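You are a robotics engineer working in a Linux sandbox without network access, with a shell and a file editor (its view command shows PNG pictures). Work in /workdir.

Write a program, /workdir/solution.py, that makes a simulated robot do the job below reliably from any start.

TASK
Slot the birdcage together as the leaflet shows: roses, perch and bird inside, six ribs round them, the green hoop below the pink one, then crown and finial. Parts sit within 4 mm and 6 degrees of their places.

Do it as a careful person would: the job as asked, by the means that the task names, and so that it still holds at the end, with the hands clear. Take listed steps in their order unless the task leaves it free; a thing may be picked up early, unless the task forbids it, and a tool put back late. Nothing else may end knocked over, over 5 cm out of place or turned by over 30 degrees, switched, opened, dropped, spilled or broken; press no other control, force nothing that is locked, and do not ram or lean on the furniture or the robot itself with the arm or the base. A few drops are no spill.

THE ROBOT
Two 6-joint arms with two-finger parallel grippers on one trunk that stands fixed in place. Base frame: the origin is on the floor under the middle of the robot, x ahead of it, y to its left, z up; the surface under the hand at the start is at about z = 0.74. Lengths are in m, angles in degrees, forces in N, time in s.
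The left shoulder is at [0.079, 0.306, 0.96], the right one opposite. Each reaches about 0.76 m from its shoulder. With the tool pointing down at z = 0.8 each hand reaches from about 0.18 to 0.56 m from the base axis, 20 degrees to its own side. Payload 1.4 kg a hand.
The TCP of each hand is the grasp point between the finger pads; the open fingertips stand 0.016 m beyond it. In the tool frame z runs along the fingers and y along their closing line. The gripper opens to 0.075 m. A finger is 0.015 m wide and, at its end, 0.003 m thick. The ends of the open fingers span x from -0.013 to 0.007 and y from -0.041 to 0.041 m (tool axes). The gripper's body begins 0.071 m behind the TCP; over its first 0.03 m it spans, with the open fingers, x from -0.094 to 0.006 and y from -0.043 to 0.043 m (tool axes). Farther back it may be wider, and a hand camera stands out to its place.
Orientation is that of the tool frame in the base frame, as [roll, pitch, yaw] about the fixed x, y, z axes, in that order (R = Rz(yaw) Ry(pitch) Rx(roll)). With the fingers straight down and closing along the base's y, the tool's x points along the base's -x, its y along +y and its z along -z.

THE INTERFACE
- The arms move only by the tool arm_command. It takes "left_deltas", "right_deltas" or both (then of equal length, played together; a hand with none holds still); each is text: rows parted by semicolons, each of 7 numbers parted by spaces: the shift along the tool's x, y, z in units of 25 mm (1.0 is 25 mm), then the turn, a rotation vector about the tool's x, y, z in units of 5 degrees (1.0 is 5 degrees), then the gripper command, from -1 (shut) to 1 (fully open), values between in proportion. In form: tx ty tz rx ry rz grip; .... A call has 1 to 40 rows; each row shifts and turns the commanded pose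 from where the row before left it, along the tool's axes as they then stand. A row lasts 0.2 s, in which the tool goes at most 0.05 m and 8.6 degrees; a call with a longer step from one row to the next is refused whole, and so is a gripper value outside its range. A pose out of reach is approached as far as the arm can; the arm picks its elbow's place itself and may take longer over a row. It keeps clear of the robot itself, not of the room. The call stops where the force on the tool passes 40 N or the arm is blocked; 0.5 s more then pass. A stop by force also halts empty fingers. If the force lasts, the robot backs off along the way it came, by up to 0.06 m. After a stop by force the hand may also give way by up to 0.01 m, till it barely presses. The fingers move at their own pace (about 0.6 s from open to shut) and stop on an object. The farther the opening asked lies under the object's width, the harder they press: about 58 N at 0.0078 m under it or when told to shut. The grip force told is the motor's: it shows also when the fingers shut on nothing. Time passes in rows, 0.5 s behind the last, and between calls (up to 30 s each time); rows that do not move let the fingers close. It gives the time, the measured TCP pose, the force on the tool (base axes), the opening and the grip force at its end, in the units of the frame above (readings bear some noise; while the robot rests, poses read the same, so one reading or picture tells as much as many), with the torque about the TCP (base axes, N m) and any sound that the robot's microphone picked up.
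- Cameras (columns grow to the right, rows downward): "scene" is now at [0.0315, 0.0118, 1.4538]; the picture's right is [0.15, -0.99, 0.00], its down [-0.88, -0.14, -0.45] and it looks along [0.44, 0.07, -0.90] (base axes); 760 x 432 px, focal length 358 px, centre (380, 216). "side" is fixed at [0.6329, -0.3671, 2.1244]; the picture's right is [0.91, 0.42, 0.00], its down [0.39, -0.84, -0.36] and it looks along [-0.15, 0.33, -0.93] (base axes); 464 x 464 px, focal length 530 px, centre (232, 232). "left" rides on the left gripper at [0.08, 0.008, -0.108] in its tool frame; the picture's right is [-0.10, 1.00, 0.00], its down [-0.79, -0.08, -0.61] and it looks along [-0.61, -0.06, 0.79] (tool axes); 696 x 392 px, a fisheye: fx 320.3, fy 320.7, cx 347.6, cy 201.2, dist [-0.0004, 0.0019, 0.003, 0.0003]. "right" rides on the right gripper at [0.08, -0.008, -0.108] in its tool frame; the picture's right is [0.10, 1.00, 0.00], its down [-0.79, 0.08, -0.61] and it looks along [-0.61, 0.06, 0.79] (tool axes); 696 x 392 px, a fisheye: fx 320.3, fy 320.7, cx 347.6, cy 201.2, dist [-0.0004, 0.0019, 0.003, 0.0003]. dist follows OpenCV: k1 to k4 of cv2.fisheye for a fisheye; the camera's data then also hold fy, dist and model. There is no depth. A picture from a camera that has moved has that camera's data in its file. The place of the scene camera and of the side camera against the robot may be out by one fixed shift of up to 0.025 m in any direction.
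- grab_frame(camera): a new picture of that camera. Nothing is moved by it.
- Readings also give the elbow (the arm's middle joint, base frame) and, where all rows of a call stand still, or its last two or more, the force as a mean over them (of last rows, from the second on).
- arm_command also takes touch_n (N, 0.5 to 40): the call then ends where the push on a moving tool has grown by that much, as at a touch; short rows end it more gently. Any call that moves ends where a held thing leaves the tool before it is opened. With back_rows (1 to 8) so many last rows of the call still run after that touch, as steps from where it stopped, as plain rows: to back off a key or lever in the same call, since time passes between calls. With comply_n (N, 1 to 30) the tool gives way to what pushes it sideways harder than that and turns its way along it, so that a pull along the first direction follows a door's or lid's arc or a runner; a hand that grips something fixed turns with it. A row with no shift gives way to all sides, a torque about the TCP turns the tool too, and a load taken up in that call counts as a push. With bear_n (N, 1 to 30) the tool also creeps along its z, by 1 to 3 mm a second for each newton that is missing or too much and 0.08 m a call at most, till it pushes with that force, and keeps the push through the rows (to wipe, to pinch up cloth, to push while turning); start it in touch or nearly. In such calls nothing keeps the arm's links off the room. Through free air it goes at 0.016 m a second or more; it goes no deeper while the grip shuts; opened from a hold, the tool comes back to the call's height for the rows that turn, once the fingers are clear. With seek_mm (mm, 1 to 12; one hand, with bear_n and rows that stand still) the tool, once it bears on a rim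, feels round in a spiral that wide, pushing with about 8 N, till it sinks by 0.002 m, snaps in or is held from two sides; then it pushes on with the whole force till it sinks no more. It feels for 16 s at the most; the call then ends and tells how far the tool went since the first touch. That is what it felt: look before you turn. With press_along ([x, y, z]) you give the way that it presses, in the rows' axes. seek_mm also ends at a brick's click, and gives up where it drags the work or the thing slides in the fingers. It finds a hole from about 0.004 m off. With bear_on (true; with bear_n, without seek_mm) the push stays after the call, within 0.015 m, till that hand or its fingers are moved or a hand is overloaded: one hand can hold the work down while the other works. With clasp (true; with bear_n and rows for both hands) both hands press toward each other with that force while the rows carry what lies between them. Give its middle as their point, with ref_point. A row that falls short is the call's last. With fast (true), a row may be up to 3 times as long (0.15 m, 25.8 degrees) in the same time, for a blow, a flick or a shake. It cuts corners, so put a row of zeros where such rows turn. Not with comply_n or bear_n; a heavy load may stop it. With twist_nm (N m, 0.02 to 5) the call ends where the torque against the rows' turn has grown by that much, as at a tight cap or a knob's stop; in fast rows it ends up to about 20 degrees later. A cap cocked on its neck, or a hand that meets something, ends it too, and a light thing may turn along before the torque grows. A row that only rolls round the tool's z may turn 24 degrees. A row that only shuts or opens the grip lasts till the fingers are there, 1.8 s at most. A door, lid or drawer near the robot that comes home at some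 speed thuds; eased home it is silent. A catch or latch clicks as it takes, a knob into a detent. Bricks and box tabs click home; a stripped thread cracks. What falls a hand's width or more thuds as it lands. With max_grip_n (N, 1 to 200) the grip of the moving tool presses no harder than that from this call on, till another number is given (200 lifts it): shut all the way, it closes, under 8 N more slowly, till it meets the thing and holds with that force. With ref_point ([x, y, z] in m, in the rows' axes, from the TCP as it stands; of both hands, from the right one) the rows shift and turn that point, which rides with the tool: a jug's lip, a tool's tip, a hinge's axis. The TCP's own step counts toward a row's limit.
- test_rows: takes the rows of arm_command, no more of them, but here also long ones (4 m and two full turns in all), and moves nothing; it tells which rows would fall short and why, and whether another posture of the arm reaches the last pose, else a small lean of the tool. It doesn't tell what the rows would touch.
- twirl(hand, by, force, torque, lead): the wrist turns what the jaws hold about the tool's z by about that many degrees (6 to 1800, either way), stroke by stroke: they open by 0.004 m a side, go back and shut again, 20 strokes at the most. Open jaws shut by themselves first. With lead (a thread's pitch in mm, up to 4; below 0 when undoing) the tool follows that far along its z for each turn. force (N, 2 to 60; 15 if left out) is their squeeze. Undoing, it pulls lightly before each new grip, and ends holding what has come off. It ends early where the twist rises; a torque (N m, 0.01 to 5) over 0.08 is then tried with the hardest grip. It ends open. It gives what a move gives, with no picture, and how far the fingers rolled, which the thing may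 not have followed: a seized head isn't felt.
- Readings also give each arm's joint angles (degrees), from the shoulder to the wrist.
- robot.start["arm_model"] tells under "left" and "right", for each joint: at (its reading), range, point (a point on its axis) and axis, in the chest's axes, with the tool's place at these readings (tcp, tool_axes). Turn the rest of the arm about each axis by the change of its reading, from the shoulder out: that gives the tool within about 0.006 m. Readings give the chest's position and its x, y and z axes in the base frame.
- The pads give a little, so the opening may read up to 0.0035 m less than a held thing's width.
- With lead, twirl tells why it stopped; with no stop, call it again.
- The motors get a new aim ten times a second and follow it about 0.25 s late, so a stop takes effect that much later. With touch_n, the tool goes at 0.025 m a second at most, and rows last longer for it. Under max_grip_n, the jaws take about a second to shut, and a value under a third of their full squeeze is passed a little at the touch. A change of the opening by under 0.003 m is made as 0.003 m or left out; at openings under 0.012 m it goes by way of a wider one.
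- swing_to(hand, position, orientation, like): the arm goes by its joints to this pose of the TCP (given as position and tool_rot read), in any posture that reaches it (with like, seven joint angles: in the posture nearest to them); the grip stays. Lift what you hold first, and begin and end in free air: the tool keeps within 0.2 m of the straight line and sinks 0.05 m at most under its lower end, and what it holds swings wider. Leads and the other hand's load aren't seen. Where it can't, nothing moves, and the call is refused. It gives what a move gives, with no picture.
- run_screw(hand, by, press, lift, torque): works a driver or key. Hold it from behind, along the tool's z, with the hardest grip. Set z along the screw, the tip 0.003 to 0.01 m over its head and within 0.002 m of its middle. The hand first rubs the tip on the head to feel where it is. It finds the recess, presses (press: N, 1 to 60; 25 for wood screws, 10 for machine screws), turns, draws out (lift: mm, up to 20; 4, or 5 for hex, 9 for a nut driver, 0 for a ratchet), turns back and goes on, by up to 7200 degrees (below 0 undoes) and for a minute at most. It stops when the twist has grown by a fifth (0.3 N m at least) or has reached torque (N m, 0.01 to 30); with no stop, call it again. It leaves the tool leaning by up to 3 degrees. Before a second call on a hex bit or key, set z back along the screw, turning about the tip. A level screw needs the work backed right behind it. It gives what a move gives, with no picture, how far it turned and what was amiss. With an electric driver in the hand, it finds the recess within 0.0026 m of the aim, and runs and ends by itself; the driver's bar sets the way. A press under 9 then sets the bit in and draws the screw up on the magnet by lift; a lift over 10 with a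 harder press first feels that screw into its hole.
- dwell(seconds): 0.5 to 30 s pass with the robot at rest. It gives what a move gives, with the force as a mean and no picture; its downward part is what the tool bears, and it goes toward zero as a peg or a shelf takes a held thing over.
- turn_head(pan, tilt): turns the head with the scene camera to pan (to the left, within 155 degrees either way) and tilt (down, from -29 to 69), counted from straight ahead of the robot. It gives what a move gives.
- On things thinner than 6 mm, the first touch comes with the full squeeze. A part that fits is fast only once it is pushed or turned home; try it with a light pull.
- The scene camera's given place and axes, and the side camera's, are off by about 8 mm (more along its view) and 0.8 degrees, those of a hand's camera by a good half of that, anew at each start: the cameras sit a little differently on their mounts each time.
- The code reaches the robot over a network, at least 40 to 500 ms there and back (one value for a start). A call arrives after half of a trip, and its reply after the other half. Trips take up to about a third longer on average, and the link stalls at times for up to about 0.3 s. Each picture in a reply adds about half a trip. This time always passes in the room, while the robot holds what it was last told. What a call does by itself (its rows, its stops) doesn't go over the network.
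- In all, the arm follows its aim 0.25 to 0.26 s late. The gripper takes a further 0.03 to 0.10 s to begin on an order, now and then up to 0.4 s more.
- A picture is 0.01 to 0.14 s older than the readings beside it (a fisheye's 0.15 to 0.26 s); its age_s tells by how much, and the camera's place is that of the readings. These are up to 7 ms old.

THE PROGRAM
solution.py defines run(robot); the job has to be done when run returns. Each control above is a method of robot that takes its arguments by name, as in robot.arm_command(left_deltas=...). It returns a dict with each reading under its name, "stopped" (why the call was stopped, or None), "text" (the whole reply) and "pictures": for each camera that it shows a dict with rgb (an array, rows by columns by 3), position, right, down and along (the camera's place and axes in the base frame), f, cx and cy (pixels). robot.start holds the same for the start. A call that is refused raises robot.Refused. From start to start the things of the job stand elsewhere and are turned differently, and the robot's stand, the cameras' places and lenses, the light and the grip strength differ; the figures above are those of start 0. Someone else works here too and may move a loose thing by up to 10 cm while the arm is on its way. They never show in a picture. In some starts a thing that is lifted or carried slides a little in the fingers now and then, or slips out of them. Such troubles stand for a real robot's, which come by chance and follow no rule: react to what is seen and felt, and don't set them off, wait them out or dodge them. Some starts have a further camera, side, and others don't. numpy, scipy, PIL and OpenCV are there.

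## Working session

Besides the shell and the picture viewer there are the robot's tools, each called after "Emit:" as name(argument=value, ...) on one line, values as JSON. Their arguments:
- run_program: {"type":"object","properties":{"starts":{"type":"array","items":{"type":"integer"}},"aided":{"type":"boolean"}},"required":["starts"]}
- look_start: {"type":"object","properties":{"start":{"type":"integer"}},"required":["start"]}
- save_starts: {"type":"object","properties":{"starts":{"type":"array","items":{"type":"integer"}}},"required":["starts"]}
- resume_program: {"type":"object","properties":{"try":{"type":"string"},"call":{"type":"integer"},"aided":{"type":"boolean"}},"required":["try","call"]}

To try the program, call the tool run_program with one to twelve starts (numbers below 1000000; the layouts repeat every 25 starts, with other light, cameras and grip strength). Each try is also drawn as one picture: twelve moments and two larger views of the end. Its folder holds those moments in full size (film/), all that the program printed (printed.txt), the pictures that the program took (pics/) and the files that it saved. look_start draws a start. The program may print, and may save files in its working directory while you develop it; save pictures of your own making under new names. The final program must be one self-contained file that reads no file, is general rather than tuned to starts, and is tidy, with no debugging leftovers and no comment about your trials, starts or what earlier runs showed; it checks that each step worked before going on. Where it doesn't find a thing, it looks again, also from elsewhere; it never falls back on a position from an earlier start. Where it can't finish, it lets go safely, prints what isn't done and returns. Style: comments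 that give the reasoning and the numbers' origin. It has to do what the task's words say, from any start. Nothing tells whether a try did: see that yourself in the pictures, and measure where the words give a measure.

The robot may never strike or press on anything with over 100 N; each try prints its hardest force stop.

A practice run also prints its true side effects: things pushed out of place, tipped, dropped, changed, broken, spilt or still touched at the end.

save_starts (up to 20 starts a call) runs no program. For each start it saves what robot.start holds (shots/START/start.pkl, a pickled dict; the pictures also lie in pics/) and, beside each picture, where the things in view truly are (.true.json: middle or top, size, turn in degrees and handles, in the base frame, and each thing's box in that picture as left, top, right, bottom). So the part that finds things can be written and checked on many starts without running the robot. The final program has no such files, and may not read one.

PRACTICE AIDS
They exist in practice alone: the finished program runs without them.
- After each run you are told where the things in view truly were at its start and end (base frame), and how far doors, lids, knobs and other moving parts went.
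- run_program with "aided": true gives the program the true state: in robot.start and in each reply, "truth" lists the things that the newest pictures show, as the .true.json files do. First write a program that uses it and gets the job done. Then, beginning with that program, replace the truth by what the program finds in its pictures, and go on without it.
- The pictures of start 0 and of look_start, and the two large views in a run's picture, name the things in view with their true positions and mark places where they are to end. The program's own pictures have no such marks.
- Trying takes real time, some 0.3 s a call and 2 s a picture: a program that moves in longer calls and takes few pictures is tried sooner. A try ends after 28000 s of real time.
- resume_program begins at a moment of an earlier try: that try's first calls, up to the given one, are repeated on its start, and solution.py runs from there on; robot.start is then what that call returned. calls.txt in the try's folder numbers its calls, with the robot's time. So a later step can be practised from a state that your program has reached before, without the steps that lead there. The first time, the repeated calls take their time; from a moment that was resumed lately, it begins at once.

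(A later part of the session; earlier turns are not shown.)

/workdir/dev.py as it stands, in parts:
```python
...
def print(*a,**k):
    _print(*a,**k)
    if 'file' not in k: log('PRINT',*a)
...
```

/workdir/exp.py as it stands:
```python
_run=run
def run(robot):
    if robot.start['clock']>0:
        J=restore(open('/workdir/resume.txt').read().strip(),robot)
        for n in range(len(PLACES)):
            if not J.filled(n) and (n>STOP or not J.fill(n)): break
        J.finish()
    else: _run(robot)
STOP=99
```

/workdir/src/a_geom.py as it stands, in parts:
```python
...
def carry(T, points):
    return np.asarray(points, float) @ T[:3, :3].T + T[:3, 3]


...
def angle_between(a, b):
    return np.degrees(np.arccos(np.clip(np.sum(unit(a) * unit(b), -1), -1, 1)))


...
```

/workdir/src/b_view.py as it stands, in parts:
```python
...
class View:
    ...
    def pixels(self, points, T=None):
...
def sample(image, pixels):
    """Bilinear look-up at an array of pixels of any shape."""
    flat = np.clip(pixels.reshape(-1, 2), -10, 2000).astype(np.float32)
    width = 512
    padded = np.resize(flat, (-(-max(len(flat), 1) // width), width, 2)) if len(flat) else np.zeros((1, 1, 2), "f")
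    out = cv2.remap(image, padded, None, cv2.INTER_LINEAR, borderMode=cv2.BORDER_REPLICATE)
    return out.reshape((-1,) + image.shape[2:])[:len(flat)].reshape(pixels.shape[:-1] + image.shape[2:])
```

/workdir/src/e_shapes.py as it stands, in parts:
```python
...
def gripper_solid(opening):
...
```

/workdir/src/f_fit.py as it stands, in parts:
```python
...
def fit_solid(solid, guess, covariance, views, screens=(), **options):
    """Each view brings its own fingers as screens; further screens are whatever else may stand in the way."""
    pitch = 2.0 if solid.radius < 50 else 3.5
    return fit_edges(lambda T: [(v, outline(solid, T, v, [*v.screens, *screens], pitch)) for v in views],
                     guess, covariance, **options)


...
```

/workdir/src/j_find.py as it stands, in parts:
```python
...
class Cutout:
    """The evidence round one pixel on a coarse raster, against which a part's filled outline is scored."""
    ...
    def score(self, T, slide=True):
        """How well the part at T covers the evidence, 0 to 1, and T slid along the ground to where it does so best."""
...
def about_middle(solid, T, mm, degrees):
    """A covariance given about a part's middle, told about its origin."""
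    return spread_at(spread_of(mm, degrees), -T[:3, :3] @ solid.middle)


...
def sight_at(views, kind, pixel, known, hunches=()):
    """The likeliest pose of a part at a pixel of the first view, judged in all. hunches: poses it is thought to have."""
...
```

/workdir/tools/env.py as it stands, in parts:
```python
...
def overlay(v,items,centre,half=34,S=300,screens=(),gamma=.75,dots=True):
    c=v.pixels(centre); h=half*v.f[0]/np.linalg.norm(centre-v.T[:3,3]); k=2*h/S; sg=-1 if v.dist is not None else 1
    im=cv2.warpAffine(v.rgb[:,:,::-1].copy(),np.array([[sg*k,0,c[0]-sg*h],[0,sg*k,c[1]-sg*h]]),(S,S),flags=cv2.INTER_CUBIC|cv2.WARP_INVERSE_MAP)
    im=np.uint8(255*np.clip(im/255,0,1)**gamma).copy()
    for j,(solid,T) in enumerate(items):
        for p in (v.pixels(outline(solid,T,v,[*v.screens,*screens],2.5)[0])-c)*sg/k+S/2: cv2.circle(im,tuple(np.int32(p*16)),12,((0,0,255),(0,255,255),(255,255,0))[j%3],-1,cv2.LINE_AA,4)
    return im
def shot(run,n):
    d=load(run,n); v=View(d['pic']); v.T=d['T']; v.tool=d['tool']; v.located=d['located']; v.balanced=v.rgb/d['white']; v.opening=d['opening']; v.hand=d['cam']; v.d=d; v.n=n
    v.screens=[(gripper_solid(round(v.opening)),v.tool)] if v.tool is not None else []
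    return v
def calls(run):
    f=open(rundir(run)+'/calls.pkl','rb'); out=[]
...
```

```bash
cd /workdir && cat tools/sh.py; grep -n "shot" runs/011_start8/log.txt | sed -n '28,62p' | cut -c1-60 | awk '{printf "%s %s %s %s | ", $3,$4,$5,$6}'; ls runs/011_start8/film runs/011_start8 | head -30
```

```text
# usage: sh.py run n1 n2 ...  -> v/a.png montage of raw shots (upright)
exec(open('/workdir/tools/env.py').read())
run=sys.argv[1]; ims=[]
for n in sys.argv[2:]:
    d=load(run,n); im=np.uint8(255*(d['pic']['rgb'][:,:,::-1]/255.)**.8)
    if d['cam'] in HANDS: im=im[::-1,::-1]
    im=cv2.resize(np.ascontiguousarray(im),(696,392)); cv2.putText(im,f"{n} {d['cam']}",(5,20),0,.7,(0,255,255),2); ims.append(im)
while len(ims)%2: ims.append(0*ims[0])
cv2.imwrite('/workdir/v/a.png',np.vstack([np.hstack(ims[i:i+2]) for i in range(0,len(ims),2)]))
#70 shot 28 r | #71 shot 29 l | #73 shot 30 r | #74 shot 31 l | #77 shot 32 r | #78 shot 33 l | #81 shot 34 r | #86 shot 35 r | #88 shot 36 r | #92 shot 37 r | #95 shot 38 l | #102 shot 39 l | #105 shot 40 l | #106 shot 41 r | #110 shot 42 l | #111 shot 43 r | #113 shot 44 l | #114 shot 45 r | #117 shot 46 l | #118 shot 47 r | #121 shot 48 l | #128 shot 49 l | #130 shot 50 l | #131 shot 51 r | #132 shot 52 s | #134 shot 53 l | #136 shot 54 r | #138 shot 55 l | #140 shot 56 r | #142 shot 57 l | #145 shot 58 r | #147 shot 59 l | #149 shot 60 r | #151 shot 61 l | #153 shot 62 r | runs/011_start8:
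calls.pkl
calls.txt
film
film.png
log.txt
pics
printed.txt
shot001.pkl
shot002.pkl
shot003.pkl
shot004.pkl
shot005.pkl
shot006.pkl
shot007.pkl
shot008.pkl
shot009.pkl
shot010.pkl
shot011.pkl
shot012.pkl
shot013.pkl
shot014.pkl
shot015.pkl
shot016.pkl
shot017.pkl
shot018.pkl
shot019.pkl
shot020.pkl
shot021.pkl
shot022.pkl
```

```bash
cd /workdir && grep -n -i "thud\|heard" runs/011_start*/log.txt | cut -c1-150; export OMP_NUM_THREADS=1; python tools/sh.py 11s8 3 34 35 48
```

```text
runs/011_start8/log.txt:124:  821      #85 arm r 4  F [ 1. -1. -0.] w 11.4/53N  heard: thud, thud
runs/011_start8/log.txt:181: 1323      #124 arm l 1  F [ 2. -1. -1.] w 0.0/41N  heard: thud
runs/011_start8/log.txt:182: 1327      #125 arm l 1  F [ 0. -1.  0.] w 29.9/0N  heard: thud
```

View /workdir/v/a.png

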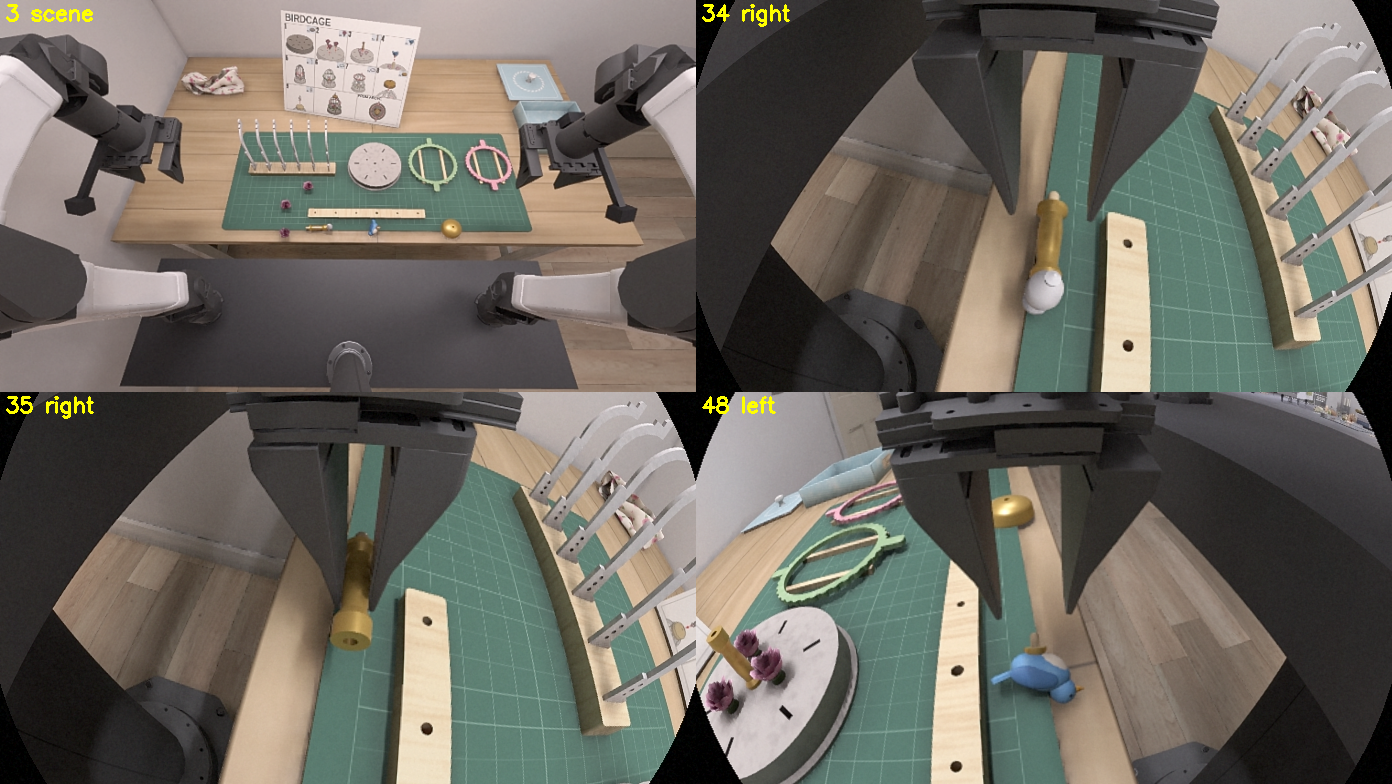

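```bash
cd /workdir && python - <<'EOF'
p='tools/env.py'; s=open(p).read()
s=s.replace("    v.screens=[(gripper_solid(round(v.opening)),v.tool)] if v.tool is not None else []\n","""    v.screens=[(gripper_solid(round(v.opening)),v.tool)] if v.tool is not None else []
    if 'screens' in d: v.screens=[(gripper_solid(o),T) for o,T in d['screens']]; v.arms=d['arms']; v.parts=d['parts']
""")
s+='''
def known(v,*but): return [(FIXTURES,np.eye(4))]+[(SOLIDS[k],T) for i,(k,T,_) in enumerate(v.parts) if T is not None and i not in but]
def ps(T): return 'None' if T is None else '%s tilt %.1f yaw %.1f'%(T[:3,3].round(1),angle_between(T[:3,2],Z),np.degrees(np.arctan2(T[1,0],T[0,0])))
def th(T): z=T[:3,2]; return '%d/%d/r%d'%(round(angle_between(z,-Z)),round(np.degrees(np.arctan2(z[1],z[0]))),round(T[2,0]*10))
def gs(s): return '%s w%s @%s %s open %s c%.1f'%(s.hand[0],s.grasp and s.grasp.width,s.grasp and carry(s.grasp.G,Z*7).round().astype(int).tolist(),th(s.tool) if s.tool is not None else '',s.opening,s.cost)
def montage(ims,cols=4,name='a'):
    ims=list(ims)
    while len(ims)%cols: ims.append(0*ims[0])
    cv2.imwrite('/workdir/v/%s.png'%name,np.vstack([np.hstack(ims[i:i+cols]) for i in range(0,len(ims),cols)]))
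'''
open(p,'w').write(s)
EOF
cat > tools/t30.py <<'EOF'
exec(open('/workdir/tools/env.py').read())
ims=[]
for run,n,kind in (('11s7',26,'rose'),('11s6',46,'bird'),('11s8',48,'bird')):
    v=shot(run,n); i=[k for k,p in enumerate(v.parts) if p[0]==kind and p[2] is None][0]; T=v.parts[i][1]; S=SOLIDS[kind]; kn=known(v,i); mid=carry(T,S.middle)
    fit=fit_solid(S,T,about_middle(S,T,[2,2,.7],2),[v],kn); s=sight_at([v],kind,v.pixels(mid),kn,[T])
    print(run,ps(T),'fit',round(fit.support,2),ps(fit.T),'sight',round(s.score,2),ps(s.T),'cut',Cutout(v,kind,v.pixels(mid),kn).score(s.T,False)[0],'white',v.d['white'])
    ims+=[overlay(v,[],mid,S=330),overlay(v,[(S,T),(S,s.T)],mid,S=330)]
    print('   rgb',sample(v.balanced,v.pixels(carry(T,[[0,0,16],[0,0,12],[3,0,18]]))))
montage(ims)
EOF
export OMP_NUM_THREADS=1; python tools/t30.py; sed -n '/FILL 4/,$p' runs/011_start6/log.txt | cut -c1-170 | sed -n '6,8p'
```

```text
11s7 [-222.9   71.2   -0.6] tilt 61.1 yaw 179.7 fit 0.22 [-221.9   71.6   -0.5] tilt 60.9 yaw 179.7 sight 0.28 [-221.9   71.7   -0.5] tilt 60.9 yaw 178.6 cut 0.31289378712999627 white [215.35 195.   188.79]
   rgb [[0.39 0.42 0.44]
 [0.39 0.41 0.45]
 [0.4  0.42 0.45]]
11s6 [-229.1 -110.8    4.2] tilt 81.8 yaw 153.1 fit 0.75 [-229.1 -110.8    3.3] tilt 85.1 yaw 152.6 sight 0.75 [-227.9 -111.    -2.1] tilt 84.1 yaw 153.5 cut 0.7338909163327031 white [185.85 181.35 182.28]
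   rgb [[0.25 0.41 0.63]
 [0.23 0.38 0.6 ]
 [0.24 0.4  0.61]]
11s8 [-212.9    0.5   21. ] tilt 133.9 yaw 176.7 fit 0.78 [-213.2   -0.5   19.9] tilt 134.4 yaw 176.9 sight 0.77 [-213.1   -1.9   18.1] tilt 136.5 yaw 171.6 cut 0.7216958008003894 white [215.35 204.75 203.98]
   rgb [[0.22 0.35 0.53]
 [0.27 0.42 0.63]
 [0.2  0.33 0.5 ]]
  926    =sight True [-227.9 -111.    -2.1] tilt 84.1 yaw 153.5
  930   pick bird at [-227.9 -111.    -2.1] tilt 84.1 yaw 153.5: r w3 @[-23, 6, 17] 5/158/r1 open 21 c6.7
  962      #103 arm l 20  F [1. 0. 1.] w 21.5/0N 
```

View /workdir/v/a.png

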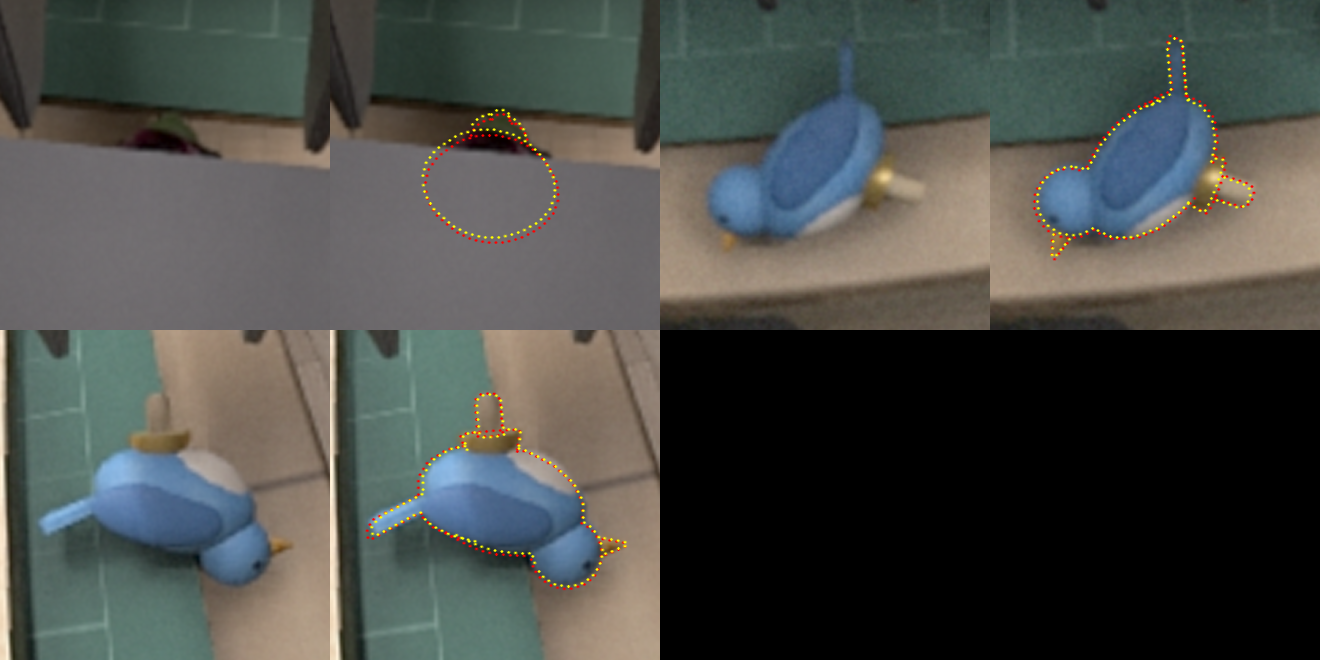

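```bash
cd /workdir; wc -l src/*.py dev.py exp.py tools/*.py | tail -50
```

```text
     9 exp.py
    19 tools/cam.py
    11 tools/col.py
     9 tools/col2.py
    15 tools/crop.py
    51 tools/env.py
    78 tools/fing.py
     9 tools/fing2.py
    21 tools/fric.py
    27 tools/fric2.py
    59 tools/g0.py
    21 tools/kin0.py
    24 tools/meas.py
    10 tools/mont.py
   186 tools/old_board.py
    19 tools/play.py
     9 tools/sh.py
    12 tools/t1.py
    27 tools/t10.py
    18 tools/t11.py
    19 tools/t12.py
    11 tools/t13.py
     7 tools/t14.py
    10 tools/t15.py
     9 tools/t16.py
    26 tools/t17.py
    28 tools/t18.py
    12 tools/t19.py
    10 tools/t2.py
     7 tools/t20.py
    10 tools/t21.py
     7 tools/t22.py
    18 tools/t23.py
    13 tools/t24.py
    15 tools/t25.py
    15 tools/t26.py
    22 tools/t27.py
    19 tools/t28.py
    21 tools/t29.py
    10 tools/t3.py
     9 tools/t30.py
    12 tools/t4.py
     4 tools/t5.py
    10 tools/t6.py
     6 tools/t7.py
    12 tools/t8.py
     5 tools/t9.py
    16 tools/truth.py
     4 tools/up.py
  3188 total
```

```bash
cd /workdir; cat src/a_geom.py src/b_view.py src/c_board.py
```

```text
import collections
import contextlib
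import copy
import functools
import itertools

import cv2
import numpy as np
from scipy.linalg import block_diag
from scipy.spatial import ConvexHull, cKDTree
from scipy.spatial.distance import cdist
from scipy.spatial.transform import Rotation

# ----------------------------------------------------------------------------------------------
# Poses. Lengths are in mm and angles in degrees throughout; a pose is a 4 x 4 matrix.
# ----------------------------------------------------------------------------------------------

X, Y, Z = np.eye(3)


def unit(v):
    v = np.asarray(v, float)
    return v / (np.linalg.norm(v, axis=-1, keepdims=True) + 1e-12)


def turn(vector):
    """Rotation matrix of a rotation vector in degrees."""
    return cv2.Rodrigues(np.radians(np.asarray(vector, float)))[0]


def turn_of(R):
    return np.degrees(Rotation.from_matrix(R).as_rotvec())


def pose(R=None, p=(0, 0, 0)):
    T = np.eye(4)
    if R is not None:
        T[:3, :3] = R
    T[:3, 3] = p
    return T


def inverse(T):
    return pose(T[:3, :3].T, -T[:3, :3].T @ T[:3, 3])


def carry(T, points):
    return np.asarray(points, float) @ T[:3, :3].T + T[:3, 3]


def shifted(T, by):
    return pose(T[:3, :3], T[:3, 3] + by)


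def nudged(T, step, about=None):
    """T turned by step[3:] about a point (its own origin by default) and shifted by step[:3]."""
    about = T[:3, 3] if about is None else about
    R = turn(step[3:])
    return pose(R @ T[:3, :3], R @ (T[:3, 3] - about) + about + step[:3])


def step_between(A, B):
    """The step that nudges A into B."""
    return np.r_[B[:3, 3] - A[:3, 3], turn_of(B[:3, :3] @ A[:3, :3].T)]


def spread_of(mm, degrees, R=np.eye(3)):
    """The covariance of a step, from its spreads along and about the axes of R."""
    both = np.kron(np.eye(2), R)
    return both @ np.diag(np.r_[np.broadcast_to(mm, 3), np.broadcast_to(degrees, 3)] ** 2.0) @ both.T


def spread_at(covariance, offset):
    """The same uncertainty, told for steps about a point that lies offset away."""
    lever = np.eye(6)
    lever[:3, 3:] = np.radians(np.cross(np.eye(3), offset)).T
    return lever @ covariance @ lever.T


def spread_turned(covariance, R):
    both = np.kron(np.eye(2), R)
    return both @ covariance @ both.T


def angle_between(a, b):
    return np.degrees(np.arccos(np.clip(np.sum(unit(a) * unit(b), -1), -1, 1)))


def swing(a, b):
    """The smallest rotation that takes direction a to direction b."""
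    axis = np.cross(a, b)
    if np.linalg.norm(axis) < 1e-9:
        axis = np.cross(a, [0.3, 0.5, 0.8])
    return turn(unit(axis) * angle_between(a, b))


def heading(degrees):
    a = np.radians(degrees)
    return np.stack([np.cos(a), np.sin(a), np.zeros_like(a)], -1)


# ----------------------------------------------------------------------------------------------
# Pictures
# ----------------------------------------------------------------------------------------------

class View:
    """A picture with its lens, and the camera's pose T in whatever frame is being worked in."""

    def __init__(self, picture):
        self.rgb = np.asarray(picture["rgb"], np.float32)
        self.height, self.width = self.rgb.shape[:2]
        self.f = np.array([picture["f"], picture.get("fy", picture["f"])], float)
        self.centre = np.array([picture["cx"], picture["cy"]], float)
        self.dist = picture.get("dist")
        u, _, vt = np.linalg.svd(np.c_[picture["right"], picture["down"], picture["along"]])
        self.told = pose(u @ vt, np.asarray(picture["position"], float) * 1000)
        self.T = self.told.copy()
        self.screens = []                 # the two grippers, as (solid, pose)
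        self.arms = (), ()                # the centres and radii of balls that stand for the arms in view
        self.balanced = None              # rgb scaled so that the cage's floor would be (1, 1, 1)

    def _bend(self, angle):
        k, a2 = self.dist, angle * angle
        return 1 + a2 * (k[0] + a2 * (k[1] + a2 * (k[2] + a2 * k[3])))

    def pixels(self, points, T=None):
        T = self.T if T is None else T
        c = (np.asarray(points, float) - T[:3, 3]) @ T[:3, :3]
        if self.dist is None:
            scale = 1 / np.maximum(c[..., 2], 1e-3)
        else:
            r = np.hypot(c[..., 0], c[..., 1]) + 1e-9
            angle = np.arctan2(r, c[..., 2])
            scale = angle * self._bend(angle) / r
        return c[..., :2] * scale[..., None] * self.f + self.centre

    def own_rays(self, pixels):
        """Unit rays in the camera's axes."""
        m = (np.asarray(pixels, float) - self.centre) / self.f
        if self.dist is None:
            return unit(np.concatenate([m, np.ones_like(m[..., :1])], -1))
        r = angle = np.linalg.norm(m, axis=-1, keepdims=True) + 1e-9
        for _ in range(4):
            angle = r / self._bend(angle)
        return np.concatenate([m / r * np.sin(angle), np.cos(angle)], -1)

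    def rays(self, pixels):
        return self.own_rays(pixels) @ self.T[:3, :3].T

    def on_level(self, pixels, z):
        """Where the rays of these pixels meet the level plane at height z."""
        d = self.rays(pixels)
        return self.T[:3, 3] + d * (z - self.T[2, 3]) / np.minimum(d[..., 2:], -1e-3)

    def shows(self, pixels, margin=3):
        inside = ((pixels >= margin) & (pixels <= [self.width - 1 - margin, self.height - 1 - margin])).all(-1)
        if self.dist is not None:
            # The fisheye's image circle ends about 350 px from the centre.
            inside &= np.linalg.norm(pixels - self.centre, axis=-1) < 335
        return inside


def sample(image, pixels):
    """Bilinear look-up at an array of pixels of any shape."""
    flat = np.clip(pixels.reshape(-1, 2), -10, 2000).astype(np.float32)
    width = 512
    padded = np.resize(flat, (-(-max(len(flat), 1) // width), width, 2)) if len(flat) else np.zeros((1, 1, 2), "f")
    out = cv2.remap(image, padded, None, cv2.INTER_LINEAR, borderMode=cv2.BORDER_REPLICATE)
    return out.reshape((-1,) + image.shape[2:])[:len(flat)].reshape(pixels.shape[:-1] + image.shape[2:])


# ----------------------------------------------------------------------------------------------
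# The craft board. Its frame is the one that all work is done in: origin on the mat under the middle
# of the cage floor, x away from the robot, z up. The sizes were measured against the mat's grid.
# ----------------------------------------------------------------------------------------------

MAT = (-214.8, 145.4, -449.6, 449.6)      # x from, x to, y from, y to
MAT_THICKNESS, TABLE_HEIGHT = 6, 740
GRID, CELL = (-195, 125, -430, 430), 20   # the outermost grid lines, and their pitch
FLOOR_RADIUS, FLOOR_TOP = 82, 25.2
ROSE_RADIUS, SLOT_RADIUS = 29, 58         # from the floor's middle to the roses' holes and the ribs' slots
RACK, RACK_TOP = (-35, 5.5, 125, 395.5), 20
STRIP, STRIP_TOP = (-178.2, -151.6, -139.8, 200.3), 12
STRIP_HOLES = [(-165, y, STRIP_TOP) for y in range(-120, 181, 60)]
RAILS = [((-60, 80, y + side - 4, y + side + 4), 8) for y in (-187, -366) for side in (-34, 34)]   # under the hoops
BATTENS = [(RACK, RACK_TOP), (STRIP, STRIP_TOP), *RAILS]


def in_box(p, box, grow=0.0):
    return ((p[..., 0] > box[0] - grow) & (p[..., 0] < box[1] + grow)
            & (p[..., 1] > box[2] - grow) & (p[..., 1] < box[3] + grow))


def ground_under(points):
    return np.where(in_box(points, MAT, 3), 0.0, -MAT_THICKNESS)


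def support_under(points):
    """The height of what a thing would come to lie on: table, mat, a batten or the cage's floor."""
    z = np.where(np.hypot(points[..., 0], points[..., 1]) < FLOOR_RADIUS, FLOOR_TOP, ground_under(points))
    for box, top in BATTENS:
        z = np.where(in_box(points, box), top, z)
    return z


def mat_mask(view):
    """The mat is the only teal thing: green well over red, blue between the two."""
    r, g, b = cv2.split(cv2.GaussianBlur(view.rgb, (0, 0), 1.2) + 4)
    return (g > 1.14 * r) & (g > 0.99 * b) & (b > 0.93 * r) & (g > 20)


def white_of(view):
    """The colour that the cage's floor has in this light, from the mat's, or None with too little mat in view."""
    mat = mat_mask(view)
    return np.median(view.rgb[mat], 0) * np.float32([2.95, 1.95, 2.17]) if mat.sum() > 5000 else None


def sees_mat(eye, rays):
    """Which rays end on bare mat, given the fixtures that stand on it."""
    slope = rays[:, :2] / np.maximum(-rays[:, 2:], 1e-3)
    bare = in_box(eye[:2] + slope * (eye[2] + MAT_THICKNESS / 2), MAT, 1.0)
    for share in (0, 0.5, 1):
        bare &= np.hypot(*(eye[:2] + slope * (eye[2] - share * FLOOR_TOP)).T) > FLOOR_RADIUS
        bare &= ~in_box(eye[:2] + slope * (eye[2] - share * RACK_TOP), RACK)
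        bare &= ~in_box(eye[:2] + slope * (eye[2] - share * STRIP_TOP), STRIP)
    return bare


def find_board(views):
    """The board's rough pose in the base frame: the one that best explains which pixels are teal."""
    looks = []
    for view in views:
        v, u = np.mgrid[4:view.height:9, 4:view.width:9].reshape(2, -1)
        rays = view.own_rays(np.c_[u, v]) @ view.told[:3, :3].T
        use = (rays[:, 2] < -0.3) & (view.rgb[v, u].max(1) > 45)
        looks.append((view.told[:3, 3], rays[use], mat_mask(view)[v, u][use]))

    def placed(x, y, yaw):
        return pose(turn(Z * yaw), [x, y, TABLE_HEIGHT + MAT_THICKNESS])

    def cost(place):
        back, total = inverse(placed(*place)), 0
        for eye, rays, teal in looks:
            bare = sees_mat(carry(back, eye), rays @ back[:3, :3].T)
            total += np.sum(teal & ~bare) + 0.3 * np.sum(bare & ~teal)      # arms and parts hide some mat
        return total

    best = min(itertools.product(range(350, 651, 60), range(-240, 241, 60), (-15, 0, 15)), key=cost)
    for step in (30, 30, 15, 15, 8, 4):
        best = min((best + np.array(d) * [step, step, step / 6] for d in itertools.product((0, -1, 1), repeat=3)), key=cost)
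    return placed(*best)
```

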